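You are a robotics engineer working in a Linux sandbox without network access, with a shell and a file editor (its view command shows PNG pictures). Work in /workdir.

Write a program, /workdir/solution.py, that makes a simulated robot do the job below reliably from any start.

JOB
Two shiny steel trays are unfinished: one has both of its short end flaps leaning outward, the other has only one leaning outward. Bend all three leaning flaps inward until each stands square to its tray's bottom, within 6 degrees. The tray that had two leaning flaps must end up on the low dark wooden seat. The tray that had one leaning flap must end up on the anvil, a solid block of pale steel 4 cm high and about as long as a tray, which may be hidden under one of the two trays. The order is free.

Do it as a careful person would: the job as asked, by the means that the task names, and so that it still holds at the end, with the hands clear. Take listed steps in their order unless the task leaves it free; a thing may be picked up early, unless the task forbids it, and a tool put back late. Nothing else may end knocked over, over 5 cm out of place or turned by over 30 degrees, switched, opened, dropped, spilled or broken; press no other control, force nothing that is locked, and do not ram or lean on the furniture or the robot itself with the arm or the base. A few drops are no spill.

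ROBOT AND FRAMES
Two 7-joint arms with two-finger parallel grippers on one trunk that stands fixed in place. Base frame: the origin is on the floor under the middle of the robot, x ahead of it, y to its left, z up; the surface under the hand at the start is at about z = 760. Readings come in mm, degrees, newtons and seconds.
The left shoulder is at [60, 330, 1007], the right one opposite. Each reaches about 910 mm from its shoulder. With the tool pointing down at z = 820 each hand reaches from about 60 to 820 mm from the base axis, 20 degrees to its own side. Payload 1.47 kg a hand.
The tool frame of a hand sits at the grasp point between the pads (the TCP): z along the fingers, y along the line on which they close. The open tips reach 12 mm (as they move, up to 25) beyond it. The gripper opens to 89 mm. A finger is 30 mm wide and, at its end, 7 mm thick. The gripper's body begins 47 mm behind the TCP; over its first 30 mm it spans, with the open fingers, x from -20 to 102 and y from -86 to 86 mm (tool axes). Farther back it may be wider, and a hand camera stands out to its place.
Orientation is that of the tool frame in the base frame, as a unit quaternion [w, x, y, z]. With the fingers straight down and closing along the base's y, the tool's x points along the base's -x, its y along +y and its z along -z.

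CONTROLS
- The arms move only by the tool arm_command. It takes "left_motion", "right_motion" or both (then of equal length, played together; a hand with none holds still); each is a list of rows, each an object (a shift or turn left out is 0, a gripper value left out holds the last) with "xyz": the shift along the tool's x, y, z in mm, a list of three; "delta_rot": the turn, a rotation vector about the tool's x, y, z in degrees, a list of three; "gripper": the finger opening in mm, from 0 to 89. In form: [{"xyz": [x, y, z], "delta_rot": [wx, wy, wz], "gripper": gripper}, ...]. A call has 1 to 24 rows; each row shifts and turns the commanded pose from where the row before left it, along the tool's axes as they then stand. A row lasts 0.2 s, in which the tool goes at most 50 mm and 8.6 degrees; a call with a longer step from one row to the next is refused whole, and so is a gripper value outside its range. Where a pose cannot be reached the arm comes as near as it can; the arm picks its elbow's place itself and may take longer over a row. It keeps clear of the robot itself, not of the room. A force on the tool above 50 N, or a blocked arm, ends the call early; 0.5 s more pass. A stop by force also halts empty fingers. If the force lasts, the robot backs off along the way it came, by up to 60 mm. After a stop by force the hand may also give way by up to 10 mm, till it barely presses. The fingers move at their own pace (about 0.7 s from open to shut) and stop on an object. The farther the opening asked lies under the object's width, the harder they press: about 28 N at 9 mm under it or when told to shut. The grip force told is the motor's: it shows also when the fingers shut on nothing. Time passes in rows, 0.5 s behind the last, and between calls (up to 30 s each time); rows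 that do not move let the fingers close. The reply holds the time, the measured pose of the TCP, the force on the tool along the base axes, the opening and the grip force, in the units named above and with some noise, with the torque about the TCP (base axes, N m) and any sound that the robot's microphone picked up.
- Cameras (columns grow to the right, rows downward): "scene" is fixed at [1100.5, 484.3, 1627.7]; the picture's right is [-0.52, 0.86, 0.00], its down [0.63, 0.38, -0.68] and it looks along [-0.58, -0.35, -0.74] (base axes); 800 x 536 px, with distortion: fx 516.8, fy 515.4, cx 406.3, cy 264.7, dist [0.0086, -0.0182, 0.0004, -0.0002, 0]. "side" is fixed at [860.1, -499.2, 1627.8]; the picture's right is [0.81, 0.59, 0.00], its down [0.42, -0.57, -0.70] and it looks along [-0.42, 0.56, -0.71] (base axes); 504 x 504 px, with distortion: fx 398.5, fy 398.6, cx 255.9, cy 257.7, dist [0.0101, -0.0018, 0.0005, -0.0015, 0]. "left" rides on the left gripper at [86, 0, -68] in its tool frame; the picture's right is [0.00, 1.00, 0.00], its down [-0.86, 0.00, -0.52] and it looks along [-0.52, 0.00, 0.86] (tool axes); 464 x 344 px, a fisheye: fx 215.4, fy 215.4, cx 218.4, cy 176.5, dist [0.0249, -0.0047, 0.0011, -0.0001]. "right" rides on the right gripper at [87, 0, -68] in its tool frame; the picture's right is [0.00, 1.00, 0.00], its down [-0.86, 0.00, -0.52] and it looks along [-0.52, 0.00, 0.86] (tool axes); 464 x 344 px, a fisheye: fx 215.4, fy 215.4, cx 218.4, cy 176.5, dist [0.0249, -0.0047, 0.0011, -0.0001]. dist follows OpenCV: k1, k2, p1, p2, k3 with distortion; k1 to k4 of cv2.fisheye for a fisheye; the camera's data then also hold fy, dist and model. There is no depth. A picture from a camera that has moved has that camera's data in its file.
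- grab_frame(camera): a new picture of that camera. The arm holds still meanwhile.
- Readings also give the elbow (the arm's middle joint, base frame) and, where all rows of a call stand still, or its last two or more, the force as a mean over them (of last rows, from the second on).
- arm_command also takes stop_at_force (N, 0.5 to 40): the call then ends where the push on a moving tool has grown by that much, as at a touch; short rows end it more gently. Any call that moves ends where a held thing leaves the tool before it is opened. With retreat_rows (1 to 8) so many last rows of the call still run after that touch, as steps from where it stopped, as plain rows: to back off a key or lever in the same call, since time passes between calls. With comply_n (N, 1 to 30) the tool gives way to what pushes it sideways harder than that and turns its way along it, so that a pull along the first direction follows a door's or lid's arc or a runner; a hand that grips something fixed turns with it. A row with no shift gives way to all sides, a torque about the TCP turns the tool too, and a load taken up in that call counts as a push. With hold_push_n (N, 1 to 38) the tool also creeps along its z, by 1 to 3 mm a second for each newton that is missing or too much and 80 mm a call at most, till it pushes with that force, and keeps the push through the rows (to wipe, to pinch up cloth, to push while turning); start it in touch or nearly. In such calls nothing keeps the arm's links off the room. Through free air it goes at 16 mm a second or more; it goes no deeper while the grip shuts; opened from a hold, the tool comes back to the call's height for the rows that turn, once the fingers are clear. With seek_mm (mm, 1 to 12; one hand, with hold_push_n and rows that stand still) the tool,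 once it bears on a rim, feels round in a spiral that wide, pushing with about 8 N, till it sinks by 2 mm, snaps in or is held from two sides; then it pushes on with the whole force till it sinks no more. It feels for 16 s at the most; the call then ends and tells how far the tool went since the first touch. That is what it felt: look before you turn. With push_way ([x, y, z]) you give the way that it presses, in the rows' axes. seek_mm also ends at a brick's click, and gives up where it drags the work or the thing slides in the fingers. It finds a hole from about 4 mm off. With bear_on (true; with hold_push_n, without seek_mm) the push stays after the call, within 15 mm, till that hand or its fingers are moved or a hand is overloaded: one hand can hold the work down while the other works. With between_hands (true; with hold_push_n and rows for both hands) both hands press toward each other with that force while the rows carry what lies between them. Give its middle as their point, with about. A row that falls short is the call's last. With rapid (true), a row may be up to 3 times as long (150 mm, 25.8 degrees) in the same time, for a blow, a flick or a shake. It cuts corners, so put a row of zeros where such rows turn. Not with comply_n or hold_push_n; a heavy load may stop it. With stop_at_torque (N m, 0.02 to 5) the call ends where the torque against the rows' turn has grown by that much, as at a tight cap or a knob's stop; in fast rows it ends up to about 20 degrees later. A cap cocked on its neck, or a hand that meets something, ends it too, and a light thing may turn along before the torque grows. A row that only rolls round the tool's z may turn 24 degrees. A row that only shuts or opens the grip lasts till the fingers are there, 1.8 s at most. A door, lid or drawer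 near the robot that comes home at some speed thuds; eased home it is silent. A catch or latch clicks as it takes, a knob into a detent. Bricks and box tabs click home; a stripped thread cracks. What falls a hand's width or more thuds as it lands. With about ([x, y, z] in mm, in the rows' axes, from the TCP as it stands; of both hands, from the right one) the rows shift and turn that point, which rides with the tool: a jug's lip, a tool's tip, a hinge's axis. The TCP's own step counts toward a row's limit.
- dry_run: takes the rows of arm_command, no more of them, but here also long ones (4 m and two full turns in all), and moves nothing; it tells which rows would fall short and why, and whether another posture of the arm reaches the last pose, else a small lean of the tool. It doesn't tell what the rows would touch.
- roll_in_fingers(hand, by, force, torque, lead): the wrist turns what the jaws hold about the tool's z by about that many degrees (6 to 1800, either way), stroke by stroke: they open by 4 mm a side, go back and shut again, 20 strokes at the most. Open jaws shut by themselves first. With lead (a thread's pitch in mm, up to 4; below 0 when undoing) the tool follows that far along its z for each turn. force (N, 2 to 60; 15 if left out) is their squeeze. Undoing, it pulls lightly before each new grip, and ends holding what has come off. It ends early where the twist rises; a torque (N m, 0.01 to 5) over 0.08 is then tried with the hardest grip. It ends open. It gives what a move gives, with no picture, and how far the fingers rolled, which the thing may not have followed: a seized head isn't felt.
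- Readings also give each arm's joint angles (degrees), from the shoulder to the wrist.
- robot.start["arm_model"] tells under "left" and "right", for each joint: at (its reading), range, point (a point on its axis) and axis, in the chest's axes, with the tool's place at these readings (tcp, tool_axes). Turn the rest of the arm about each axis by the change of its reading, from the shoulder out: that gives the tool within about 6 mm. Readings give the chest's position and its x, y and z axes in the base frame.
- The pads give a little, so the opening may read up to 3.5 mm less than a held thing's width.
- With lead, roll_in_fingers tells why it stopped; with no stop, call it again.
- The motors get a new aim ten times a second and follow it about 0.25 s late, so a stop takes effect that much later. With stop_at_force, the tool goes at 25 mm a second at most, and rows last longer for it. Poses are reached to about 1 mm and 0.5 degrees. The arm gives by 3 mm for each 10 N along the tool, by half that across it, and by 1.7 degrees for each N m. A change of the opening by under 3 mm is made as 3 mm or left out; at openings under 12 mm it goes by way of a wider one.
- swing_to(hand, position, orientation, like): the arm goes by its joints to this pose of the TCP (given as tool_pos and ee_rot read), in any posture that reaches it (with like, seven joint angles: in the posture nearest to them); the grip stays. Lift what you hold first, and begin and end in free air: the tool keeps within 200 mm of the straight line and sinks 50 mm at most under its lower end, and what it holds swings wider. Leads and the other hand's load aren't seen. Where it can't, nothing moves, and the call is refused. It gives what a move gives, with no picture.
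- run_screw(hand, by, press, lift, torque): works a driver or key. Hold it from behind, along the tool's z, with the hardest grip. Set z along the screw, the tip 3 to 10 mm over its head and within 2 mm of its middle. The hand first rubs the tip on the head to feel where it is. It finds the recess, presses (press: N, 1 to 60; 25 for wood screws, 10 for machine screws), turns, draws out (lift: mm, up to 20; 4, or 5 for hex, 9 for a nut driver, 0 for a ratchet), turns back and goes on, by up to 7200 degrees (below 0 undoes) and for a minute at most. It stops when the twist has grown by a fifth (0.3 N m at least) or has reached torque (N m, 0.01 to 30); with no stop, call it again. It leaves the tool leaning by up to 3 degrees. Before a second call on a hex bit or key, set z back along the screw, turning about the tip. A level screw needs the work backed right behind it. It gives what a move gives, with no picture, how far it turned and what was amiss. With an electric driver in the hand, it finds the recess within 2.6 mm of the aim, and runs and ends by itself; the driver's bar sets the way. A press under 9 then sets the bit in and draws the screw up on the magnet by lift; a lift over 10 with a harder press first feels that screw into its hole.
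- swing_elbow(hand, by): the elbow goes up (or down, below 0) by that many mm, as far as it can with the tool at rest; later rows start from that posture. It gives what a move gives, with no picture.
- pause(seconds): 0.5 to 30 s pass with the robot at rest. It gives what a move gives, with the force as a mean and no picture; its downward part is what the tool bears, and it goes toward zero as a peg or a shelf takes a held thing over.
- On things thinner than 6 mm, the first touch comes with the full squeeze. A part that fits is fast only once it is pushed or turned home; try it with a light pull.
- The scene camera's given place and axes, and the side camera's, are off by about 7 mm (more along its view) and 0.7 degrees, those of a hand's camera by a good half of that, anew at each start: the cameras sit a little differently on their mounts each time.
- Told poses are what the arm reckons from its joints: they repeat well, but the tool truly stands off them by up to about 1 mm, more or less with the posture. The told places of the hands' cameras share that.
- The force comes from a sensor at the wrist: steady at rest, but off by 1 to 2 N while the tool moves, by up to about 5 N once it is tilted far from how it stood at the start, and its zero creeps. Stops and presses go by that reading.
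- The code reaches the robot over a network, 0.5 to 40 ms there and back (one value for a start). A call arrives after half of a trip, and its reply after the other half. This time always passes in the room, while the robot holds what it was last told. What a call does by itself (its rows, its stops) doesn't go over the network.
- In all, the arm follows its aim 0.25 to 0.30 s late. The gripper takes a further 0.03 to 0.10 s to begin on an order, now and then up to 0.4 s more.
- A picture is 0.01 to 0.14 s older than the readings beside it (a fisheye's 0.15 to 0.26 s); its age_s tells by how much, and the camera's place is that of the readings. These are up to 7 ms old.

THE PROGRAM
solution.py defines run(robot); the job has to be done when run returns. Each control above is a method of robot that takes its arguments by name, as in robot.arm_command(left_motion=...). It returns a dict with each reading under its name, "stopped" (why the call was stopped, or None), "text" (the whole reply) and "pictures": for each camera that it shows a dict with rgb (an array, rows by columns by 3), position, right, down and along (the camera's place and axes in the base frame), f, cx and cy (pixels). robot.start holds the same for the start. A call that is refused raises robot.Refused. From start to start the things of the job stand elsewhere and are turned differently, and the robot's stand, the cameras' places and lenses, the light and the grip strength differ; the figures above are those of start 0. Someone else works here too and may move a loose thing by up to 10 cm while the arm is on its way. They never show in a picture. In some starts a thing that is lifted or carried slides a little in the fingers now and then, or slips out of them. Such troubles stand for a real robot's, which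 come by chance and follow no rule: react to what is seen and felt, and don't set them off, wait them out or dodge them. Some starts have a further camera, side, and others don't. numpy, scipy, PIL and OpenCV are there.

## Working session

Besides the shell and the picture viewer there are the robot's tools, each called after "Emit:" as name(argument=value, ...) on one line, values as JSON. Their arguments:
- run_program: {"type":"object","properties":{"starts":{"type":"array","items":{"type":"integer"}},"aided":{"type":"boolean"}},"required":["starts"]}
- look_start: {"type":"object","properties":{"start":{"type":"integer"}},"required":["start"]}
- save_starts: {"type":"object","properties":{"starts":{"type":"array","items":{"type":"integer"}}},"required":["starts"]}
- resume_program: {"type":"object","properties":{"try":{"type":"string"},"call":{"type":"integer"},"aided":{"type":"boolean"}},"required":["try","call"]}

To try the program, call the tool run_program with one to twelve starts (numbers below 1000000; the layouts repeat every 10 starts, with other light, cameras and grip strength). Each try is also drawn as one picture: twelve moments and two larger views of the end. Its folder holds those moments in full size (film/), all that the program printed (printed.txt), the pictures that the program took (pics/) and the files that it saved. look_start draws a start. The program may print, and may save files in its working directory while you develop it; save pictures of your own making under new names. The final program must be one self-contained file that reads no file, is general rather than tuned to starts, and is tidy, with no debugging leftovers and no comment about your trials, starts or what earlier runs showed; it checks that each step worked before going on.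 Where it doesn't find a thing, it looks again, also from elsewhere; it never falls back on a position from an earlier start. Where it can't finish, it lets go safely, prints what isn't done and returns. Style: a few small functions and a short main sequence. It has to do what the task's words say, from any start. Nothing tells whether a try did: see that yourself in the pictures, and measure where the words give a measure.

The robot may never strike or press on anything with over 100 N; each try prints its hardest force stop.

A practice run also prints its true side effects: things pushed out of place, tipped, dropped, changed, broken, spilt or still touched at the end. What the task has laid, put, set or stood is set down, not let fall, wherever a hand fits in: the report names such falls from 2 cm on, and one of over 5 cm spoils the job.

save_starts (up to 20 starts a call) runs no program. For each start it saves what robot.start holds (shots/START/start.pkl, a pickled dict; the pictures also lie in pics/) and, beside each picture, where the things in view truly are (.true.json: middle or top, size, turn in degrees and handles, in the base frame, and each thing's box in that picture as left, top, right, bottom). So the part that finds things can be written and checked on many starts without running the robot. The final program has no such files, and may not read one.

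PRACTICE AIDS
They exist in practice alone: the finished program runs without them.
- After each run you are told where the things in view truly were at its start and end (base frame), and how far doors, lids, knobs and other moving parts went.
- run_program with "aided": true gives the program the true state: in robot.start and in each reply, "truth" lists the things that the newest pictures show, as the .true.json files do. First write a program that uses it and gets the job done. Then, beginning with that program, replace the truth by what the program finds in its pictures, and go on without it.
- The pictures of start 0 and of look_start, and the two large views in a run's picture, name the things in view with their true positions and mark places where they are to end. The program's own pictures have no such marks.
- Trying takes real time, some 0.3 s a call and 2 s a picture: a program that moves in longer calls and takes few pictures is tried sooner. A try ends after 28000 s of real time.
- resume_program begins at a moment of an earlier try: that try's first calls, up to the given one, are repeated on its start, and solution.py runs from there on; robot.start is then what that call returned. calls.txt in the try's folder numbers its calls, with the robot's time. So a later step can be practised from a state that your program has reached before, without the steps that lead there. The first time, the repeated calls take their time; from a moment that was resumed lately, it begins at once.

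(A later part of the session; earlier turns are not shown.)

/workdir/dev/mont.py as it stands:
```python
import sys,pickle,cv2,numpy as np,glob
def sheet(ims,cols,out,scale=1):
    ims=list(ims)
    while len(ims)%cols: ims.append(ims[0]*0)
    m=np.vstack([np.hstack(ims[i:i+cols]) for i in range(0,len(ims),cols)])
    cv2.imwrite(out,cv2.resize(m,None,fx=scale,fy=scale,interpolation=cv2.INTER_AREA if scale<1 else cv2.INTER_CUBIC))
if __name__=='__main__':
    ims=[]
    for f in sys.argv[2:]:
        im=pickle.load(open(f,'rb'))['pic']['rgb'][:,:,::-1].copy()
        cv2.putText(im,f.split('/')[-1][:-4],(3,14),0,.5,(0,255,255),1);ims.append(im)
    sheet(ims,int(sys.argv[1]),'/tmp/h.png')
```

```bash
cd /workdir; ls; ls dev runs | head -100; cat dev/build.sh; cat dev/p_head.py; cat dev/p_vis.py
```

```text
dev
pics
runs
shots
solution.py
start0
summ.py
dev:
build.sh
data.py
e1.py
e2.py
harness.py
kin.py
lib0.py
lib1.py
mont.py
p_act.py
p_head.py
p_vis.py
t1.py
t2.py
t3.py
t4.py
t5.py
t6.py
x_empty.py
x_push.py

runs:
002_start2
003_start2
004_start8
005_start0
005_start1
005_start10
005_start11
005_start12
005_start2
005_start3
005_start4
005_start5
005_start6
005_start7
005_start9
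006_start20
006_start27
007_start21
007_start22
007_start23
007_start24
007_start25
007_start26
007_start28
007_start29
008_start1
009_start30
009_start31
009_start32
009_start33
009_start34
009_start35
009_start36
009_start37
009_start38
009_start39
#!/bin/bash
# build.sh [extra files...]
cd /workdir/dev && cat p_head.py p_vis.py p_act.py "$@" > ../solution.py && python -m py_compile ../solution.py && wc -l ../solution.py; rm -rf ../__pycache__
"""Square the leaning end flaps of two steel trays and stand each tray in its place.

The hand cameras find trays, seat and anvil by colour and outline. Both hands squeeze a tray
from its ends to bend the flaps; one hand carries it by a long wall. Units: mm, degrees, N.
"""
from dataclasses import dataclass, replace
from itertools import cycle, product

import cv2
import numpy as np
from scipy.spatial.transform import Rotation

TWO, ONE = "tray with two leaning flaps", "tray with one leaning flap"
PLACE = {TWO: "seat", ONE: "anvil"}
WANTED = {TWO: ("tray", 2), ONE: ("tray", 1), "seat": ("seat", 0), "anvil": ("anvil", 0)}

BENCH_Z, ANVIL_Z, SEAT_Z = 760.0, 800.0, 818.0
LEVELS = {"tray": (BENCH_Z, ANVIL_Z, SEAT_Z), "anvil": (ANVIL_Z,), "seat": (SEAT_Z,)}
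SIZE = {"tray": (180.0, 110.0), "anvil": (172.0, 96.0), "seat": (270.0, 132.0)}
WALL = 47.0                                   # height of a tray's walls and flaps
PLANK = 20.0                                  # thickness of the seat's top
LEANING, SQUARE = 62.0, 90.0                  # flap angles
WORK_AREA = (230.0, 980.0, -450.0, 560.0)     # x from, x to, y from, y to
CLEAR = 0.7                                   # share of an outline that must show for a thing to count
GRASP = 30.0                                  # height of the TCP over a held tray's bottom
LIFT = 30.0                                   # clearance under a carried tray
PRESSED = 105.6                               # from a tray's middle to the TCP of a hand on a square flap

UP = np.array([0.0, 0.0, 1.0])
SIDE = {"left": 1, "right": -1}
SHOULDER = {hand: np.array([60.0, 330.0 * side, 1007.0]) for hand, side in SIDE.items()}
PARKED = {hand: np.array([380.0, 430.0 * side, 1080.0]) for hand, side in SIDE.items()}
CAMERA = np.array([86.0, 0.0, -68.0])         # a hand's camera in its tool frame
SURVEYS = (                                   # x, y, z and heading of each hand
    {"left": (600, 330, 1120, 80), "right": (480, -130, 1120, 0)},
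    {"left": (480, 130, 1120, 0), "right": (560, -300, 1120, -60)},
    {"left": (650, 200, 1100, -10), "right": (360, -200, 1140, 30)},
)


# ---------------------------------------------------------------- geometry

def way(angle):
    return np.array([np.cos(np.radians(angle)), np.sin(np.radians(angle)), 0.0])


def bearing(vector):
    return np.degrees(np.arctan2(vector[1], vector[0]))


def wrap(angle, period=360.0):
    return (angle + period / 2) % period - period / 2


def turn(axis, angle):
    return Rotation.from_rotvec(np.asarray(axis, float) * angle, degrees=True).as_matrix()


def axes(yaw, pitch=0.0, roll=0.0):
    return Rotation.from_euler("ZYX", [yaw, pitch, roll], degrees=True).as_matrix()


def apart(a, b):
    """Level distance between two points."""
    return np.hypot(a[0] - b[0], a[1] - b[1])


@dataclass
class Thing:
    """A tray (middle of its bottom), or the seat or the anvil (middle of its top)."""
    kind: str
    at: np.ndarray
    yaw: float
    tilt: tuple = (0.0, 0.0)
    flaps: tuple = (SQUARE, SQUARE)           # at the +x and the -x end
    support: float = 0.0                      # share of its outline that a picture confirmed

    @property
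    def frame(self):
        return axes(self.yaw, *self.tilt)

    @property
    def leaning(self):
        return sum(angle < (LEANING + SQUARE) / 2 for angle in self.flaps)

    @property
    def height(self):
        """The height of the surface that it lies flat on, if it does."""
        z = min(LEVELS[self.kind], key=lambda z: abs(z - self.at[2]))
        return z if abs(z - self.at[2]) < 14 and np.hypot(*self.tilt) < 5 else None

    def faces(self):
        """Corners of its faces, wound so that the normals point out of the coloured side."""
        x, y = np.array(SIZE[self.kind]) / 2
        base = np.array([[x, -y, 0], [x, y, 0], [-x, y, 0], [-x, -y, 0]])
        faces = [base]
        if self.kind != "anvil":
            height = WALL if self.kind == "tray" else -PLANK
            for i, angle in enumerate(np.radians([self.flaps[0], 90, self.flaps[1], 90])):
                rise = height * (way(90 * i) * np.cos(angle) + UP * np.sin(angle))
                inset = way(90 * i + 90) * (1.5 if i % 2 == 0 else 0)
                a, b = base[i] + inset, base[(i + 1) % 4] - inset
                faces.append([b, a, a + rise, b + rise])
        return np.array(faces) @ self.frame.T + self.at

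# ---------------------------------------------------------------- seeing

def ramp(values, low, high):
    return np.clip((values - low) / (high - low), 0, 1).astype(np.float32)


def sample(image, uv):
    flat = uv.reshape(-1, uv.shape[-2], 2).astype(np.float32)
    return cv2.remap(image, flat, None, cv2.INTER_LINEAR).reshape(uv.shape[:-1])


def along_edges(faces, count):
    """Evenly spaced points on each edge of each face: (faces, 4 * count, 3)."""
    share = ((np.arange(count) + 0.5) / count)[:, None]
    start, end = faces[:, :, None], np.roll(faces, -1, axis=1)[:, :, None]
    return (start + share * (end - start)).reshape(len(faces), -1, 3)


def bench_tint(blueness):
    """The warmest of the common colours."""
    counts, edges = np.histogram(blueness, np.arange(-0.8, 0.3, 0.01))
    counts = np.convolve(counts, np.hanning(9), "same")
    peaks = (counts >= 0.3 * counts.max()) & (counts >= np.roll(counts, -1))
    return float(edges[np.argmax(peaks)]) + 0.005


class View:
    """A hand camera's picture, with a map for each kind of thing of how much a pixel is like it."""

    def __init__(self, picture, tool, opening, tint=None):
        self.camera = picture
        self.position = np.asarray(picture["position"], float)
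        self.frame = np.array([picture["right"], picture["down"], picture["along"]], float)
        rgb = cv2.GaussianBlur(picture["rgb"].astype(np.float32), (0, 0), 0.8) + 4
        self.free = self.unblocked(rgb.shape[:2], tool, opening)
        blue, light = np.log(rgb[..., 2] / rgb[..., 0]), rgb.mean(axis=2)
        bright = (self.free > 0) & (light > 90) & (light < 240)
        self.tint = bench_tint(blue[bright]) if tint is None else tint
        blue -= self.tint
        bench = bright & (abs(blue) < 0.05)
        light /= np.percentile(light[bench], 60) if bench.any() else 160.0
        self.light = np.log(light)
        self.like = {
            "tray": ramp(blue, 0.06, 0.26) * ramp(light, 0.2, 0.3),
            "anvil": ramp(blue, 0.03, 0.14) * ramp(blue, 0.32, 0.24) * ramp(light, 0.4, 0.55),
            "seat": ramp(light, 0.68, 0.45) * ramp(blue, 0.3, 0.2) * ramp(blue, -0.35, -0.2),
        }

    def project(self, points):
        c = self.camera
        local = (points - self.position) @ self.frame.T
        radius = np.hypot(local[..., 0], local[..., 1]) + 1e-9
        angle = np.arctan2(radius, local[..., 2])
        bent = angle * np.polyval([*c["dist"][::-1], 1], np.minimum(angle, 1.5) ** 2)
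        return local[..., :2] * (bent / radius)[..., None] * [c["f"], c["fy"]] + [c["cx"], c["cy"]]

    def fill(self, image, points, value):
        cv2.fillPoly(image, [np.round(points * 16).astype(np.int32)], value, cv2.LINE_AA, 4)

    def unblocked(self, shape, tool, opening):
        """1 where the picture shows the room, 0 on the lens's rim and on the gripper."""
        c, (position, frame) = self.camera, tool
        free = np.zeros(shape, np.uint8)
        cv2.circle(free, (round(c["cx"]), round(c["cy"])), round(1.06 * c["f"]), 255, -1)
        free[round(c["cy"] + 0.54 * c["f"]):] = 0
        tip = 29 - 10 * (opening / 89) ** 2
        for side in (-1, 1):
            corners = [(x, side * (opening / 2 + y), z) for x in (-20, 20)
                       for y, z in ((-3, tip), (13, tip), (24, -10), (40, -45), (-6, -45))]
            uv = self.project(np.array(corners) @ frame.T + position).astype(np.float32)
            self.fill(free, cv2.convexHull(uv), 0)
        return cv2.erode(free, np.ones((5, 5), np.uint8), borderValue=0).astype(np.float32) / 255

    def silhouette(self, thing):
        """Where the thing's colour should show; a tray's outside mirrors the bench instead."""
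        faces = thing.faces()
        normals = np.cross(faces[:, 1] - faces[:, 0], faces[:, 2] - faces[:, 1])
        coloured = (np.sum(normals * (self.position - faces[:, 0]), axis=1) > 0) | (thing.kind != "tray")
        share = np.linspace(0, 1, 10, endpoint=False)[:, None]
        image = np.zeros(self.free.shape, np.uint8)
        for i in np.argsort(~coloured):
            border = [a + share * (b - a) for a, b in zip(faces[i], np.roll(faces[i], -1, axis=0))]
            self.fill(image, self.project(np.vstack(border)), 255 * int(coloured[i]))
        return image.astype(np.float32) / 255

    def ignore(self, tray):
        self.free = self.free * (1 - cv2.dilate(self.silhouette(tray), np.ones((11, 11))))


def search(views, kind, z, area=WORK_AREA, count=3, cell=5.0):
    """The best places for a thing of this kind at height z: [(score, middle, yaw)]."""
    rim, overhang = (WALL, 11) if kind == "tray" else (0, 0)
    xs, ys = np.arange(area[0], area[1], cell), np.arange(area[2], area[3], cell)
    grid = np.stack([*np.meshgrid(xs, ys, indexing="ij"), np.full((len(xs), len(ys)), z)], axis=-1)
    total, weight = 0.0, 1e-2
    for view in views:
        uv = view.project(grid + rim * UP)
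        trust = sample(view.free, uv) * (300 / np.linalg.norm(grid + rim * UP - view.position, axis=-1)) ** 3
        total, weight = total + trust * (2 * sample(view.like[kind], uv) - 1), weight + trust
    plan = (total / weight).astype(np.float32)
    half = np.array(SIZE[kind]) / 2 + [overhang, 0]
    span = np.arange(-33, 34) * cell
    offsets = np.stack(np.meshgrid(span, span, indexing="ij"), axis=-1)
    yaws, scores = np.arange(0, 180, 5), []
    for yaw in yaws:
        outside = np.max(abs(offsets @ axes(yaw)[:2, :2]) - half, axis=-1)
        inner, ring = outside < 0, (outside >= 0) & (outside < 18)
        border = inner & (outside > -18)
        kernel = (inner / inner.sum() + border / border.sum()) / 4 - ring / ring.sum() / 2
        scores.append(cv2.filter2D(plan, -1, kernel, borderType=cv2.BORDER_CONSTANT))
    best, turned, found = np.max(scores, axis=0), np.argmax(scores, axis=0), []
    for _ in range(count):
        cell_at = np.unravel_index(best.argmax(), best.shape)
        found.append((float(best[cell_at]), grid[cell_at], float(yaws[turned[cell_at]])))
        best[np.linalg.norm(grid - grid[cell_at], axis=-1) < 100] = -1
    return found


def match_outline(view, thing, reach):
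    """Looks across the thing's outline for the colour edge in the picture.

    Gives the indices of the outline's points, and for each its normal, the offset to the edge
    found, how clear that is, and the length of outline it stands for (all in pixels).
    """
    faces = thing.faces()
    points = along_edges(faces, 16).reshape(-1, 3)
    sides = np.repeat((np.roll(faces, -1, axis=1) - faces).reshape(-1, 3), 16, axis=0)
    uv = view.project(points)
    tangent = view.project(points + sides / 16) - uv
    spacing = np.linalg.norm(tangent, axis=1) + 1e-6
    normal = tangent[:, ::-1] * [1, -1] / spacing[:, None]
    expected = view.silhouette(thing)
    drop = sample(expected, uv - 2 * normal) - sample(expected, uv + 2 * normal)
    normal[drop < 0] *= -1
    free = np.minimum(sample(view.free, uv - 3 * normal), sample(view.free, uv + 3 * normal))
    used = np.flatnonzero((abs(drop) > 0.6) & (free > 0.99))
    if len(used) < 12:
        return None
    steps = np.arange(-reach - 1.5, reach + 1.6, 0.25)
    rays = uv[used, None] + steps[:, None] * normal[used, None]
    colour, light, free = (sample(image, rays) for image in (view.like[thing.kind], view.light, view.free))
    edge = colour[:, :-12] - colour[:, 12:]
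    if thing.kind == "tray":                  # from steel to steel only the brightness changes
        edge += 0.25 * colour[:, :-12] * colour[:, 12:] * np.tanh(3 * abs(light[:, :-12] - light[:, 12:]))
    edge = cv2.blur(edge * free[:, :-12] * free[:, 12:], (5, 1))
    pick = np.argmax(edge * (1 - 0.3 * (steps[6:-6] / reach) ** 2), axis=1)
    strength = ramp(edge[np.arange(len(used)), pick], 0.1, 0.5)
    return used, normal[used], steps[6:-6][pick], strength, np.minimum(spacing[used], 16)


def fit(view, guess, slack=(50, 50, 15, 20, 3, 3, 12, 12)):
    """Moves the guess till its outline lies on the picture's edges.

    slack tells how far x, y, z, yaw, the two tilts and the two flaps may differ from the guess.
    """
    def posed(q):
        return replace(guess, at=q[:3], yaw=q[3], tilt=tuple(q[4:6]), flaps=tuple(q[6:]))

    def outline(q):
        return view.project(along_edges(posed(q).faces(), 16).reshape(-1, 3))

    slack = np.array(slack, float)
    if guess.kind != "tray":
        slack[[2, 4, 5, 6, 7]] = 3, 0.01, 0.01, 0.01, 0.01
    first = q = np.array([*guess.at, guess.yaw, *guess.tilt, *guess.flaps], float)
    for reach in (16, 12, 8, 5, 3, 3):
        match = match_outline(view, posed(q), reach)
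        if match is None:
            return replace(guess, support=0.0)
        used, normal, offset, strength, spacing = match
        now = outline(q)
        slopes = np.array([np.sum((outline(q + 0.1 * e) - now)[used] * normal, axis=1) / 0.1
                           for e in np.eye(8)]).T
        step = np.zeros(8)
        for _ in range(6):
            miss = offset - slopes @ step
            weighted = slopes.T * (strength * spacing / 40 / (1 + (3 * miss / reach) ** 2))
            step = np.linalg.solve(weighted @ slopes + np.diag(slack ** -2),
                                   weighted @ offset + (first - q) / slack ** 2)
        step[6:] = np.clip(q[6:] + step[6:], 40, 97) - q[6:]
        q = q + step
    confirmed = np.average(strength * ramp(abs(offset - slopes @ step), 2.5, 1.0), weights=spacing)
    inside = view.silhouette(posed(q)) * view.free
    filled = np.sum(inside * view.like[guess.kind]) / (np.sum(inside) + 1)
    return replace(posed(q), support=float(confirmed * min(1.0, filled / 0.85)))


def crease_contrast(view, tray):
    """How clearly the brightness changes where the tray's bottom should meet its flaps (0 to 1)."""
    spots = [[(end * 90 + step, y, 0) for step in range(-5, 6)] for end in (1, -1) for y in range(-40, 41, 8)]
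    uv = view.project(np.array(spots) @ tray.frame.T + tray.at)
    light = sample(view.light, uv).reshape(2, -1, 11)
    seen = sample(view.free * view.silhouette(tray), uv).min(axis=1).reshape(2, -1, 1)
    bend = np.sum(seen * abs(np.diff(light, 2, axis=2)), axis=(1, 2)) / (seen.sum(axis=(1, 2)) + 1)
    return np.tanh(bend / 0.15).mean()


def merit(view, thing):
    """Ranks rival fits: beside the outline, a tray's creases, size and open corners count."""
    if thing.kind != "tray":
        return thing.support
    inside = cv2.erode(view.silhouette(thing), np.ones((3, 3))) * view.free
    covered = np.sum(inside * view.like["tray"]) + 1
    gaps = np.sum(inside * (view.like["tray"] < 0.4)) / covered
    return thing.support + 0.15 * crease_contrast(view, thing) - 10 * gaps + 0.5 * np.log(covered)


def things_near(view, kind, near, radius=140.0):
    """The things of this kind that the picture shows within radius of a point, nearest first."""
    margin = radius + 160
    area = (near[0] - margin, near[0] + margin, near[1] - margin, near[1] + margin)
    guesses = []
    for z in LEVELS[kind]:
        for score, middle, yaw in search([view], kind, z, area, count=2):
            if score > 0.4 and apart(middle, near) < radius:
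                for flaps in product((LEANING, SQUARE) if kind == "tray" else (SQUARE,), repeat=2):
                    overhang = WALL * np.diff(np.cos(np.radians(flaps)))[0] / 2
                    guesses.append(Thing(kind, middle + overhang * way(yaw), yaw, flaps=flaps))
    found = []
    for thing in sorted((fit(view, guess) for guess in guesses), key=lambda thing: -merit(view, thing)):
        if thing.support > CLEAR and all(apart(thing.at, other.at) > 80 for other in found):
            found.append(thing)
    return sorted(found, key=lambda thing: apart(thing.at, near))
```

```bash
cd /workdir; cat dev/p_act.py; cat dev/harness.py; cat dev/data.py
```

```text
# ---------------------------------------------------------------- moving

class Setback(Exception):
    """A step did not work out, but may be tried again."""


class Stuck(Exception):
    """The job can't be finished."""


def down(heading, pitch=0.0):
    """Tool axes with the fingers down and the camera toward the heading."""
    return axes(heading, -pitch, 180)


def shifted(pose, shift):
    return pose[0] + shift, pose[1]


def twist(hand, position, frame):
    """How far the wrist is turned from its middle; it turns about 170 either way."""
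    return wrap(bearing(frame[:, 0]) - bearing(position - SHOULDER[hand]))


def overreach(hand, position, frame):
    """By how much a pose lies beyond the arm's easy reach."""
    wrist = position - 247 * frame[:, 2] - SHOULDER[hand]
    ahead = wrist @ frame[:, 2]
    return max(0.0, np.hypot(ahead, np.sqrt(wrist @ wrist - ahead ** 2) - 76) - 622)


def turn_between(hand, start, end):
    """The turn about the vertical that keeps the wrist in its range, and the turn left over."""
    first, last = (twist(hand, *pose) + bearing(pose[0] - SHOULDER[hand]) for pose in (start, end))
    rest = (axes(last - first) @ start[1]).T @ end[1]
    return last - first, Rotation.from_matrix(rest).as_rotvec(degrees=True)


def rows_needed(hand, start, end, step):
    spin, rest = turn_between(hand, start, end)
    angle = abs(spin) + np.linalg.norm(rest)
    return int(max(np.linalg.norm(end[0] - start[0]) / step, angle / min(8, step / 4))) + 1


def rows_between(hand, start, end, count):
    spin, rest = turn_between(hand, start, end)
    frames = [axes(spin * share) @ start[1] @ turn(rest, share) for share in np.linspace(0, 1, count + 1)]
    return [{"xyz": (a.T @ (end[0] - start[0]) / count).tolist(),
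             "delta_rot": Rotation.from_matrix(a.T @ b).as_rotvec(degrees=True).tolist()}
            for a, b in zip(frames, frames[1:])]


class Cell:
    """The robot with its newest readings, and what it has found out so far."""

    def __init__(self, robot):
        self.robot, self.readings = robot, robot.start
        self.tint = dict.fromkeys(SIDE)
        self.mount_error = {hand: np.zeros(3) for hand in SIDE}
        self.slants = cycle((0, 20, -20))     # each look differs from the last, in case of glare
        self.known = {}                       # each thing as last seen, by its name
        self.doubted = []                     # places from which a thing seemed to have gone

    def pose(self, hand):
        frame = Rotation.from_quat(np.roll(self.readings[hand + "_ee_rot"], -1)).as_matrix()
        return np.array(self.readings[hand + "_tool_pos"], float), frame

    def holds(self, hand):
        return 0.35 < self.readings[hand + "_gripper_width"] < 6

    def look(self, hand):
        self.readings = self.robot.pause(seconds=0.6)     # pictures lag behind the arm
        picture = dict(self.robot.grab_frame(camera=hand)["pictures"][hand])
        picture["position"] = picture["position"] - self.pose(hand)[1] @ self.mount_error[hand]
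        view = View(picture, self.pose(hand), self.readings[hand + "_gripper_width"], self.tint[hand])
        self.tint[hand] = view.tint
        return view

    def steer(self, poses, step=30, opening=None, rest=0, **options):
        """Takes each hand straight toward its pose. Gives the reason if the robot stopped early."""
        count = max(rows_needed(hand, self.pose(hand), pose, step) for hand, pose in poses.items())
        grip = {} if opening is None else {"gripper": opening}
        rows = {hand: [row | grip for row in rows_between(hand, self.pose(hand), pose, count)] + [{}] * rest
                for hand, pose in poses.items()}
        for first in range(0, count + rest, 24):
            motions = {hand + "_motion": rows[hand][first:first + 24] for hand in rows}
            self.readings = self.robot.arm_command(**motions, **options)
            if self.readings["stopped"]:
                return self.readings["stopped"]
        return None

    def go(self, poses, exact=True, **options):
        """Steers through free air, and makes sure that the hands arrive."""
        for tolerance in (2.5, 17) if exact else (np.inf,):
            stopped = self.steer(poses, **options)
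            if stopped:
                raise Setback(f"a move was cut short ({stopped})")
            if all(np.linalg.norm(self.pose(hand)[0] - pose[0]) < tolerance for hand, pose in poses.items()):
                return
        raise Setback("a hand can't get to its place")

    def shift(self, shifts, **options):
        self.steer({hand: shifted(self.pose(hand), shift) for hand, shift in shifts.items()}, **options)

    def grip(self, hand, opening):
        self.readings = self.robot.arm_command(**{hand + "_motion": [{"gripper": opening}, {}, {}]})

    def park(self, *hands):
        poses = {hand: (PARKED[hand], down(0)) for hand in hands if apart(self.pose(hand)[0], PARKED[hand]) > 20}
        if poses:
            self.go(poses, exact=False, opening=89)


def unfold(cell):
    """Brings both arms into a posture from which the whole bench is in reach."""
    for hand in ("right", "left"):
        azimuth = -SIDE[hand] * float(bearing(PARKED[hand] - SHOULDER[hand]))
        try:
            cell.readings = cell.robot.swing_to(hand=hand, position=PARKED[hand].tolist(), orientation=[0, 1, 0, 0],
                                                like=[azimuth, 0, 0, 105, 0, 80, azimuth])
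        except cell.robot.Refused:
            cell.park(hand)


def withdraw(cell):
    """Lowers a held tray till it stands and lets go of it; lifts both hands clear of the work."""
    for hand in SIDE:
        if cell.holds(hand):
            cell.shift({hand: (BENCH_Z + GRASP - 8 - cell.pose(hand)[0][2]) * UP}, step=4, stop_at_force=5)
            cell.grip(hand, 45)
        if cell.pose(hand)[0][2] < 920:
            cell.shift({hand: (930 - cell.pose(hand)[0][2]) * UP}, step=20)


# ---------------------------------------------------------------- finding

def look_at(cell, thing, hand=None, slant=None):
    """A view from above, with the thing's length about across the picture."""
    hand = hand or ("left" if thing.at[1] > 0 else "right")
    cell.park(*(other for other in SIDE if other != hand))
    target = np.array([*thing.at[:2], max(thing.at[2] + WALL * (thing.kind == "tray"), BENCH_Z + WALL)])
    azimuth = bearing(target - SHOULDER[hand])
    heading = azimuth + wrap(thing.yaw + 90 - azimuth, 180) + (slant or next(cell.slants))
    for lean in range(0, 35, 5):
        frame = turn(way(azimuth - 90), lean) @ down(heading)
        position = target - frame @ (280 * np.array([-0.22, 0, 0.975]) + CAMERA)
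        if not overreach(hand, position, frame):
            break
    cell.go({hand: (position, frame)}, exact=False, opening=89)
    return cell.look(hand)


def likely_places(cell, kind, last_seen):
    """Where the thing was last seen, then what looks like it from one survey after the other."""
    if last_seen:
        yield from (last_seen, last_seen)
    for survey in SURVEYS:
        cell.park(*SIDE)
        cell.go({hand: (np.array(pose[:3], float), down(pose[3])) for hand, pose in survey.items()}, exact=False)
        views, tried = [cell.look(hand) for hand in SIDE], []
        places = [place for z in LEVELS[kind] for place in search(views, kind, z)]
        for score, middle, yaw in sorted(places, key=lambda place: -place[0]):
            if score > 0.45 and all(apart(middle, other) > 80 for other in tried):
                tried.append(middle)
                yield Thing(kind, middle, yaw)


def is_it(cell, name, thing):
    """Tells the trays apart by their leaning flaps, and by where they were last seen."""
    last_seen = cell.known.get(name)
    if thing.kind != "tray" or not last_seen:
        return thing.leaning == WANTED[name][1]
    distance = apart(thing.at, last_seen.at)
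    return distance < 45 or (distance < 250 and thing.leaning == last_seen.leaning)


def spot(cell, name, place):
    """The named thing, if a look at this place shows it."""
    view = look_at(cell, place)
    if place.kind == "seat":
        view.ignore(cell.known[TWO])
    return next((thing for thing in things_near(view, place.kind, place.at) if is_it(cell, name, thing)), None)


def find(cell, name):
    """Finds the named thing and measures it in a view that is centred on it."""
    for place in likely_places(cell, WANTED[name][0], cell.known.get(name)):
        thing = spot(cell, name, place)
        if thing and (apart(thing.at, place.at) > 35 or abs(wrap(thing.yaw - place.yaw, 180)) > 20):
            thing = spot(cell, name, thing)
        if thing:
            if thing.height:
                thing = replace(thing, at=np.array([*thing.at[:2], thing.height]), tilt=(0.0, 0.0))
            cell.known[name] = thing
            return thing
    raise Stuck(f"the {name} isn't to be seen")


def find_place(cell, place, tray):
    """Finds the seat or the anvil. While the tray hides the anvil, the last sight of it counts."""
    if place == "anvil" and tray.height == ANVIL_Z:
        return cell.known.setdefault(place, Thing(place, tray.at, tray.yaw))
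    return find(cell, place)


def calibrate(cell, hand, name):
    """Finds how far a camera sits off its stated place, from views of a tray at two headings."""
    for _ in range(3):
        tray, equations, sights = cell.known[name], [], []
        floor = BENCH_Z if tray.at[2] < (BENCH_Z + ANVIL_Z) / 2 else ANVIL_Z
        for slant in (-60, 60):
            sights.append(fit(look_at(cell, tray, hand, slant), tray, (30, 30, 15, 10, 1, 1, 2, 2)))
            equations.append(np.c_[cell.pose(hand)[1], np.eye(3)[:, :2]])
        seen = np.concatenate([sight.at - floor * UP for sight in sights])
        error = np.linalg.lstsq(np.vstack(equations), seen, rcond=None)[0][:3]
        if min(sight.support for sight in sights) > CLEAR and np.linalg.norm(error) < 18:
            cell.mount_error[hand] += error
            return
        find(cell, name)


def has_moved(cell, view, thing):
    """Whether the view misses a thing; a thing that was missed and then found in its place stays."""
    seen = fit(view, thing, (20, 20, 4, 5, 1, 1, 2, 2))
    in_place = seen.support > CLEAR and apart(seen.at, thing.at) < 14 and abs(seen.yaw - thing.yaw) < 6
    if in_place or any(apart(thing.at, place) < 6 for place in cell.doubted):
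        return False
    cell.doubted.append(thing.at)
    return True


# ---------------------------------------------------------------- bending

def press_inward(cell, middle, outward):
    """Closes the hands in on each other, step by step, till they are a square tray's length apart."""
    for _ in range(14):
        excess = {hand: (cell.pose(hand)[0] - middle) @ out - PRESSED for hand, out in outward.items()}
        push = max(cell.readings[hand + "_force"] @ out for hand, out in outward.items())
        if sum(excess.values()) < 0 or push > 40:
            return
        give = 0.6 * max(0, 18 - push)        # the arms yield this much before a flap does
        cell.shift({hand: -out * (min(excess[hand] + 1, 7) + give) for hand, out in outward.items()}, step=4, rest=3)


def squeeze(cell, name):
    """Presses both end flaps upright between the flat sides of the two hands' fingers."""
    tray = cell.known[name]
    outward = {hand: side * way(tray.yaw % 180) for hand, side in SIDE.items()}

    def beside_ends(height):
        return {hand: (tray.at + 146 * out + height * UP, down(bearing(out))) for hand, out in outward.items()}

    cell.go(beside_ends(150), opening=89)
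    if has_moved(cell, cell.look("left"), tray):
        raise Setback("it isn't where it was")
    cell.go(beside_ends(85), step=20, opening=55)
    cell.go(beside_ends(35), step=10, stop_at_force=8)
    press_inward(cell, tray.at, outward)
    cell.known[name] = replace(tray, flaps=(SQUARE, SQUARE))
    cell.shift({hand: 45 * out for hand, out in outward.items()}, step=8)
    cell.go(beside_ends(150), exact=False)


# ---------------------------------------------------------------- carrying

def hold_on(tray, wall, heading, pitch):
    """The tool's pose on the middle of a long wall."""
    return tray.at + tray.frame @ [0, wall * SIZE["tray"][1] / 2, GRASP], tray.frame @ down(heading, pitch)


def carried(tray, grasp, pose):
    """Where a tray that was taken at the grasp is with the tool at this pose."""
    turned = pose[1] @ grasp[1].T
    yaw, *tilt = Rotation.from_matrix(turned @ tray.frame).as_euler("ZYX", degrees=True)
    return replace(tray, at=pose[0] + turned @ (tray.at - grasp[0]), yaw=yaw, tilt=tuple(tilt))


def crowding(view, tray, grasp):
    """The share of the gripper's footprint under which the picture shows other steel."""
    body = [(x, y, -47) for x in range(-20, 121, 20) for y in range(-90, 91, 30)]
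    fingers = [(x, y, 15) for x in (-20, 0, 20) for y in (-45, -30, 30, 45)] * 4
    uv = view.project(np.array(body + fingers) @ grasp[1].T + grasp[0])
    return sample(view.free * view.like["tray"] * (1 - view.silhouette(tray)), uv).mean()


def peek_pose(cell, hand, release, goal):
    """The pose from which the goal shows beside the held tray, if there is reach and room for it."""
    aside = way(bearing(goal.at - release[0])) * (95 - SIZE[goal.kind][1] / 2)
    pose, other = shifted(release, aside + LIFT * UP), cell.known[TWO]
    hemmed_in = goal.kind == "anvil" and other.height == SEAT_Z and apart(other.at, goal.at + aside) < 235
    return None if hemmed_in or overreach(hand, *pose) > 12 else pose


def plan_carry(cell, hand, tray, goal):
    """Chooses the poses for taking and for leaving the tray that are easiest on the arm."""
    view, plans = look_at(cell, tray, hand), []
    for wall, heading, pitch, reverse in product((1, -1), (0, 180), (0, -8, 8, -16, 16), (0, 180)):
        placed = Thing("tray", goal.at, goal.yaw + reverse)
        grasp, release = (hold_on(thing, wall, heading, pitch) for thing in (tray, placed))
        cost = 0.1 * abs(turn_between(hand, grasp, release)[0]) + 0.5 * abs(pitch)
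        cost += 100 * crowding(view, tray, grasp) + (0 if peek_pose(cell, hand, release, goal) else 15)
        for pose in shifted(grasp, 110 * UP), shifted(release, LIFT * UP):
            cost += overreach(hand, *pose) + max(0, abs(twist(hand, *pose)) - 110)
        plans.append((cost, grasp, release))
    return min(plans, key=lambda plan: plan[0])[1:]


def pick(cell, hand, tray, grasp):
    """Comes down over the wall, with a look before and after, and pinches it."""
    cell.go({hand: shifted(grasp, 110 * UP)}, opening=45)
    if has_moved(cell, cell.look(hand), tray):
        raise Setback("it isn't where it was")
    cell.go({hand: shifted(grasp, -50 * grasp[1][:, 2])}, step=20)
    cell.go({hand: grasp}, step=10, stop_at_force=6)
    if has_moved(cell, cell.look(hand), tray):
        raise Setback("it isn't between the fingers")
    cell.grip(hand, 0)
    if not cell.holds(hand):
        cell.grip(hand, 45)
        raise Setback("the fingers missed its wall")


def bring_over(cell, hand, tray, grasp, release, goal):
    """Carries the tray low over the goal; back to where it stood if the goal has gone."""
    lifted = shifted(grasp, (max(0, release[0][2] - grasp[0][2]) + LIFT) * UP)
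    peek = peek_pose(cell, hand, release, goal)
    cell.go({hand: lifted}, step=15)
    if peek:
        cell.go({hand: peek}, step=24)
        view = cell.look(hand)
        view.ignore(carried(tray, grasp, cell.pose(hand)))
        if has_moved(cell, view, goal):
            del cell.known[goal.kind]
            cell.go({hand: lifted}, step=24)
            raise Setback(f"the {goal.kind} isn't where it was")
    cell.go({hand: shifted(release, LIFT * UP)}, step=24)


def carry(cell, name, goal):
    """Takes the tray by a long wall and stands it on the seat or the anvil."""
    tray = cell.known[name]
    hand = "left" if tray.at[1] + goal.at[1] > 0 else "right"
    grasp, release = plan_carry(cell, hand, tray, goal)
    pick(cell, hand, tray, grasp)
    try:
        bring_over(cell, hand, tray, grasp, release, goal)
    finally:
        cell.known[name] = carried(tray, grasp, shifted(cell.pose(hand), -LIFT * UP))
        withdraw(cell)


# ---------------------------------------------------------------- the job

def is_square(tray):
    return sum(abs(angle - SQUARE) for angle in tray.flaps) < 5


def stands_on(tray, goal):
    return tray.height == goal.at[2] and apart(tray.at, goal.at) < 20 and abs(wrap(tray.yaw - goal.yaw, 180)) < 10


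def advance(cell, name):
    """Looks at a tray and does what it needs next. True if it needs nothing more."""
    tray = find(cell, name)
    anvil_taken = name != ONE and cell.known[ONE].at[2] > BENCH_Z + 20
    if is_square(tray):
        goal = find_place(cell, PLACE[name], tray)
        if stands_on(tray, goal):
            return True
        carry(cell, name, goal)
    elif anvil_taken or stands_on(tray, find_place(cell, "anvil", tray)):
        squeeze(cell, name)
    else:
        carry(cell, name, cell.known["anvil"])
    return False


def finish(cell, name):
    """Works on a tray till a look shows it square and in its place."""
    for _ in range(12):
        try:
            if advance(cell, name):
                return
        except Setback as why:
            print(f"The {name}: {why}.")
            withdraw(cell)
    raise Stuck(f"the {name} resists every attempt")


def prepare(cell):
    """Finds both trays, and trues each camera on the tray on its side."""
    unfold(cell)
    trays = {name: find(cell, name) for name in PLACE}
    for hand, name in zip(SIDE, sorted(trays, key=lambda name: -trays[name].at[1])):
        calibrate(cell, hand, name)


def run(robot):
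    cell, undone = Cell(robot), {TWO, ONE}
    try:
        prepare(cell)
        for name in (TWO, ONE, TWO):          # the last round makes sure that the first still holds
            undone.add(name)
            finish(cell, name)
            undone.remove(name)
        cell.park(*SIDE)
        print("Done: all flaps stand square and both trays are in their places.")
    except (Setback, Stuck, robot.Refused) as why:
        withdraw(cell)
        print(f"Stopped: {why}.")
    for name in sorted(undone):
        print(f"Not done: the {name} isn't known to be square and on the {PLACE[name]}.")


# ================= dev harness (not part of the final program)
import pickle, builtins, traceback
np.set_printoptions(precision=1,suppress=True,linewidth=200)
_log=open('log.txt','w')
def log(*a): builtins.print(*a,file=_log,flush=True)
def print(*a): log('PRINT',*a); builtins.print(*a)
_n=[0];_tag=['']
def _things(t): return [] if not t else t['things'] if isinstance(t,dict) else t
def _look(self,hand):
    self.readings=self.robot.pause(seconds=0.6)
    tool=self.pose(hand);x=self.robot.grab_frame(camera=hand);picture=dict(x['pictures'][hand])
    picture["position"]=picture["position"]-tool[1]@self.mount_error[hand]
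    view=View(picture,tool,self.readings[hand+"_gripper_width"],self.tint[hand]);self.tint[hand]=view.tint
    import sys
    f=sys._getframe(1);tag=f.f_code.co_name
    if tag in('look_at',):tag=f.f_back.f_code.co_name
    if tag=='spot':tag='spot_'+f.f_back.f_locals['place'].kind
    _n[0]+=1
    pickle.dump(dict(pic=picture,truth=x.get('truth'),last={k:v for k,v in self.readings.items() if k not in('pictures','truth','arm_model')},cam=hand,known=[vars(v) for v in self.known.values()]),open(f'v{_n[0]:02d}_{tag}.pkl','wb'))
    t=_things(x.get('truth'))
    log(f'look {_n[0]} {tag} {hand} t={self.readings["time_s"]}',[a['now'] for a in t if a['name']=='end flap'],[(a['name'][0],a.get('centre',a.get('top')),a['yaw'],a.get('tilt')) for a in t if a['name'] in('half-closed steel tray','unclosed steel tray','low wooden seat','anvil block')])
    return view
Cell.look=_look
def _fmt(t): return f'{t.kind} {t.at} yaw {t.yaw:.1f} tilt {np.array(t.tilt)} flaps {np.array(t.flaps)} sup {t.support:.2f}'
def _wrap(name,after):
    f=globals()[name]
    def g(*a,**k):
        r=f(*a,**k);after(r,*a,**k);return r
    globals()[name]=g
_wrap('things_near',lambda r,*a,**k:log('   near',[_fmt(t) for t in r]))
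_wrap('calibrate',lambda r,c,h,n:log('   calibrated',h,c.mount_error[h]))
_wrap('plan_carry',lambda r,c,h,t,g:log('   plan',h,r[0][0],round(twist(h,*r[0])),r[1][0],round(twist(h,*r[1])),'pitch',np.degrees(np.arcsin(r[0][1][2,0])).round(),'over',round(overreach(h,*shifted(r[1],30*UP))),'peek',bool(peek_pose(c,h,r[1],g))))
def _hm(r,cell,view,thing):
    s=fit(view,thing,(20,20,4,5,1,1,2,2));log('   confirm',thing.kind,s.at-thing.at,round(s.yaw-thing.yaw,1),round(s.support,2),'MOVED' if r else '')
_wrap('has_moved',_hm)
_steer=Cell.steer
def _st(self,poses,**k):
    r=_steer(self,poses,**k);x=self.readings
    extra=[l for l in x['text'].split('\n') if not l.startswith(('left_','right_','time','chest')) and 'allow a turn' not in l and 'changed by as much' not in l]
    miss=max(np.linalg.norm(self.pose(h)[0]-p[0]) for h,p in poses.items())
    if extra or r or miss>2.5 or k.get('rest'):log('      steer',k,f'miss {miss:.1f}',*[f"{h[0]} {x[h+'_tool_pos']} F {x[h+'_force']} w {x[h+'_gripper_width']}" for h in poses],'STOP' if r else '',extra)
    return r
Cell.steer=_st
_grip=Cell.grip
def _gr(self,h,o):
    _grip(self,h,o);x=self.readings;log('      grip',h,o,x[h+'_gripper_width'],x[h+'_finger_force'],x[h+'_force'])
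Cell.grip=_gr
import pickle,glob,numpy as np,cv2,time,sys
exec(open('/workdir/dev/p_head.py').read()+open('/workdir/dev/p_vis.py').read())
np.set_printoptions(precision=1,suppress=True,linewidth=200)
from mont import sheet
def tool(last,h):
    w,x,y,z=last[h+'_ee_rot'];return np.array(last[h+'_tool_pos'],float),Rotation.from_quat([x,y,z,w]).as_matrix()
import os
TINT={}
def load(f):
    v=pickle.load(open(f,'rb'));h=v['cam'];d=os.path.dirname(f)
    if (d,h) not in TINT:
        for g in sorted(glob.glob(d+'/v*.pkl')):
            w=pickle.load(open(g,'rb'))
            if w['cam']==h:TINT[d,h]=View(w['pic'],tool(w['last'],h),w['last'][h+'_gripper_width']).tint;break
    V=View(v['pic'],tool(v['last'],h),v['last'][h+'_gripper_width'],TINT[d,h]);V.rgb=v['pic']['rgb']
    t=v.get('truth');t=t['things'] if isinstance(t,dict) else t
    return V,t
def true(t,name):
    for a in t:
        if a['name']==name:
            c=np.array(a.get('centre',a.get('top')))
            if 'seat' in name:return Thing('seat',c+UP*29,a['yaw'])
            if 'anvil' in name:return Thing('anvil',c,a['yaw'])
            fl=[]
            for s in(1,-1):
                m=[e['now'] for e in t if e['name']=='end flap' and np.linalg.norm(np.array(e['pivot'])-c-s*90*way(a['yaw']))<8]
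                fl.append(m[0] if m else 90)
            return Thing('tray',c,a['yaw'],flaps=tuple(fl))
def draw(V,things,txt=''):
    im=V.rgb[:,:,::-1].copy();im[V.free<.5]=im[V.free<.5]//2+np.array([60,0,60],np.uint8)
    for th in things:
        if th is None:continue
        for p in V.project(along_edges(th.faces(),16).reshape(-1,3)):
            if abs(p).max()<2000:cv2.circle(im,(round(p[0]),round(p[1])),0,(0,0,255),-1)
    cv2.putText(im,txt,(3,14),0,.5,(0,255,255),1);return im
def err(th,T):
    if th is None:return None
    fl=th.flaps if abs(wrap(th.yaw-T.yaw))<90 else th.flaps[::-1]
    return np.r_[th.at-T.at,wrap(th.yaw-T.yaw,180),th.tilt,np.array(fl)-T.flaps,th.support*100]
NA,NB,NS='half-closed steel tray','unclosed steel tray','low wooden seat'
```

```bash
cd /workdir; cat runs/009_start34/log.txt | cut -c1-220 | tail -60; ls runs/009_start34; cat dev/mont.py
```

```text
look 1 likely_places left t=10.3 [] []
look 2 likely_places right t=11.5 [] []
look 3 spot_tray right t=17.1 [] []
   near ['tray [ 503.5 -203.2  757.3] yaw 94.7 tilt [-0.8  1.1] flaps [89.9 61. ] sup 0.98']
look 4 spot_tray left t=24.8 [] []
   near ['tray [545.3  53.2 804.6] yaw 89.8 tilt [-0.8 -0.3] flaps [63.1 62. ] sup 0.99']
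look 5 likely_places left t=32.6 [] []
look 6 likely_places right t=33.8 [] []
look 7 spot_tray right t=39.4 [] []
   near ['tray [ 506.  -203.1  759.3] yaw 94.7 tilt [-0.5  0.3] flaps [90.7 62. ] sup 0.98']
look 8 calibrate left t=46.5 [] []
look 9 calibrate left t=51.6 [] []
   calibrated left [ 5.1 -1.  -4.7]
look 10 calibrate right t=59.1 [] []
look 11 calibrate right t=64.2 [] []
   calibrated right [-0.9 -3.7  1.3]
look 12 spot_tray left t=71.1 [] []
   near ['tray [539.   50.4 798.6] yaw 89.8 tilt [-0.7  0.7] flaps [61.4 60.5] sup 0.97']
look 13 squeeze left t=76.1 [] []
   confirm tray [ 1.3 -3.4 -0.3] -0.2 0.98 
      steer {'step': 4, 'rest': 3} miss 0.4 l [539.7, 178.6, 835.6] F [-0.2, 0.4, -0.1] w 54.7 r [538.6, -78.0, 834.9] F [0.2, -0.4, -0.1] w 54.7  []
      steer {'step': 4, 'rest': 3} miss 17.1 l [542.1, 178.0, 835.8] F [-0.8, 24.0, 3.2] w 55.1 r [542.4, -76.3, 834.6] F [-2.3, -23.2, 5.7] w 55.1  []
      steer {'step': 4, 'rest': 3} miss 3.6 l [543.4, 171.0, 839.1] F [-0.5, 24.5, 7.4] w 55.1 r [544.1, -71.3, 836.3] F [-2.1, -26.5, 9.6] w 55.8  []
      steer {'step': 4, 'rest': 3} miss 4.2 l [543.5, 162.3, 840.2] F [-0.9, 22.0, 9.5] w 55.8 r [543.3, -60.2, 835.9] F [1.4, -19.5, 5.2] w 55.1  []
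      steer {'step': 4, 'rest': 3} miss 1.6 l [543.7, 156.9, 840.5] F [-2.1, 25.1, 11.6] w 56.1 r [543.5, -54.8, 836.2] F [-1.6, -22.8, 8.1] w 55.8  []
      steer {'step': 4, 'rest': 3} miss 1.7 l [543.7, 156.7, 840.5] F [-1.4, 26.5, 11.8] w 56.1 r [543.5, -54.7, 836.2] F [-1.4, -22.7, 8.1] w 55.8  []
      steer {'step': 4, 'rest': 3} miss 1.8 l [543.6, 155.5, 838.8] F [-0.5, 27.2, 8.7] w 54.7 r [543.9, -55.3, 835.9] F [0.2, -24.1, 7.8] w 55.8  []
      steer {'step': 8} miss 18.7 l [540.2, 182.5, 835.2] F [0.0, 0.3, 0.2] w 54.7 r [538.6, -84.3, 835.2] F [0.0, -0.2, 0.2] w 54.7  []
look 14 spot_tray left t=103.3 [] []
   near ['tray [542.7  48.4 800.8] yaw 89.2 tilt [-0.3 -0.7] flaps [90.9 89.2] sup 1.00']
look 15 likely_places left t=111.0 [] []
look 16 likely_places right t=112.1 [] []
look 17 spot_seat left t=118.3 [] []
   near ['seat [781.8 168.9 815.4] yaw 162.1 tilt [-0. -0.] flaps [90. 90.] sup 0.99']
look 18 plan_carry left t=121.9 [] []
   plan left [487.7  49.2 830. ] -57 [764.8 116.6 848. ] -1 pitch 16.0 over 0 peek True
look 19 pick left t=126.6 [] []
   confirm tray [-2.   0.8  2. ] -0.1 0.99 
look 20 pick left t=131.7 [] []
   confirm tray [-3.8  3.3  4.8] -0.5 0.96 
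      grip left 0 0.7 23.5 [-0.3, 0.5, 0.3]
look 21 bring_over left t=138.9 [] []
   confirm seat [-2.1  0.1 -0. ] 0.1 1.0 
      steer {'step': 4, 'stop_at_force': 5} miss 65.8 l [765.4, 116.7, 847.8] F [0.1, 0.3, 0.2] w 0.7 STOP []
      grip left 45 44.9 0.2 [0.2, 0.4, 0.4]
look 22 spot_tray left t=151.2 [] []
   near ['tray [781.2 171.  822.9] yaw 161.8 tilt [-1.6 -1.4] flaps [88.9 89.7] sup 1.00']
look 23 spot_seat left t=154.8 [] []
   near []
look 24 spot_seat left t=157.3 [] []
   near []
look 25 likely_places left t=165.0 [] []
look 26 likely_places right t=166.1 [] []
look 27 likely_places left t=173.0 [] []
look 28 likely_places right t=174.1 [] []
look 29 likely_places left t=181.9 [] []
look 30 likely_places right t=183.0 [] []
PRINT Stopped: the seat isn't to be seen.
PRINT Not done: the tray with one leaning flap isn't known to be square and on the anvil.
PRINT Not done: the tray with two leaning flaps isn't known to be square and on the seat.
calls.txt
film
film.png
log.txt
pics
printed.txt
solution.py
v01_likely_places.pkl
v02_likely_places.pkl
v03_spot_tray.pkl
v04_spot_tray.pkl
v05_likely_places.pkl
v06_likely_places.pkl
v07_spot_tray.pkl
v08_calibrate.pkl
v09_calibrate.pkl
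v10_calibrate.pkl
v11_calibrate.pkl
v12_spot_tray.pkl
v13_squeeze.pkl
v14_spot_tray.pkl
v15_likely_places.pkl
v16_likely_places.pkl
v17_spot_seat.pkl
v18_plan_carry.pkl
v19_pick.pkl
v20_pick.pkl
v21_bring_over.pkl
v22_spot_tray.pkl
v23_spot_seat.pkl
v24_spot_seat.pkl
v25_likely_places.pkl
v26_likely_places.pkl
v27_likely_places.pkl
v28_likely_places.pkl
v29_likely_places.pkl
v30_likely_places.pkl
import sys,pickle,cv2,numpy as np,glob
def sheet(ims,cols,out,scale=1):
    ims=list(ims)
    while len(ims)%cols: ims.append(ims[0]*0)
    m=np.vstack([np.hstack(ims[i:i+cols]) for i in range(0,len(ims),cols)])
    cv2.imwrite(out,cv2.resize(m,None,fx=scale,fy=scale,interpolation=cv2.INTER_AREA if scale<1 else cv2.INTER_CUBIC))
if __name__=='__main__':
    ims=[]
    for f in sys.argv[2:]:
        im=pickle.load(open(f,'rb'))['pic']['rgb'][:,:,::-1].copy()
        cv2.putText(im,f.split('/')[-1][:-4],(3,14),0,.5,(0,255,255),1);ims.append(im)
    sheet(ims,int(sys.argv[1]),'/tmp/h.png')
```

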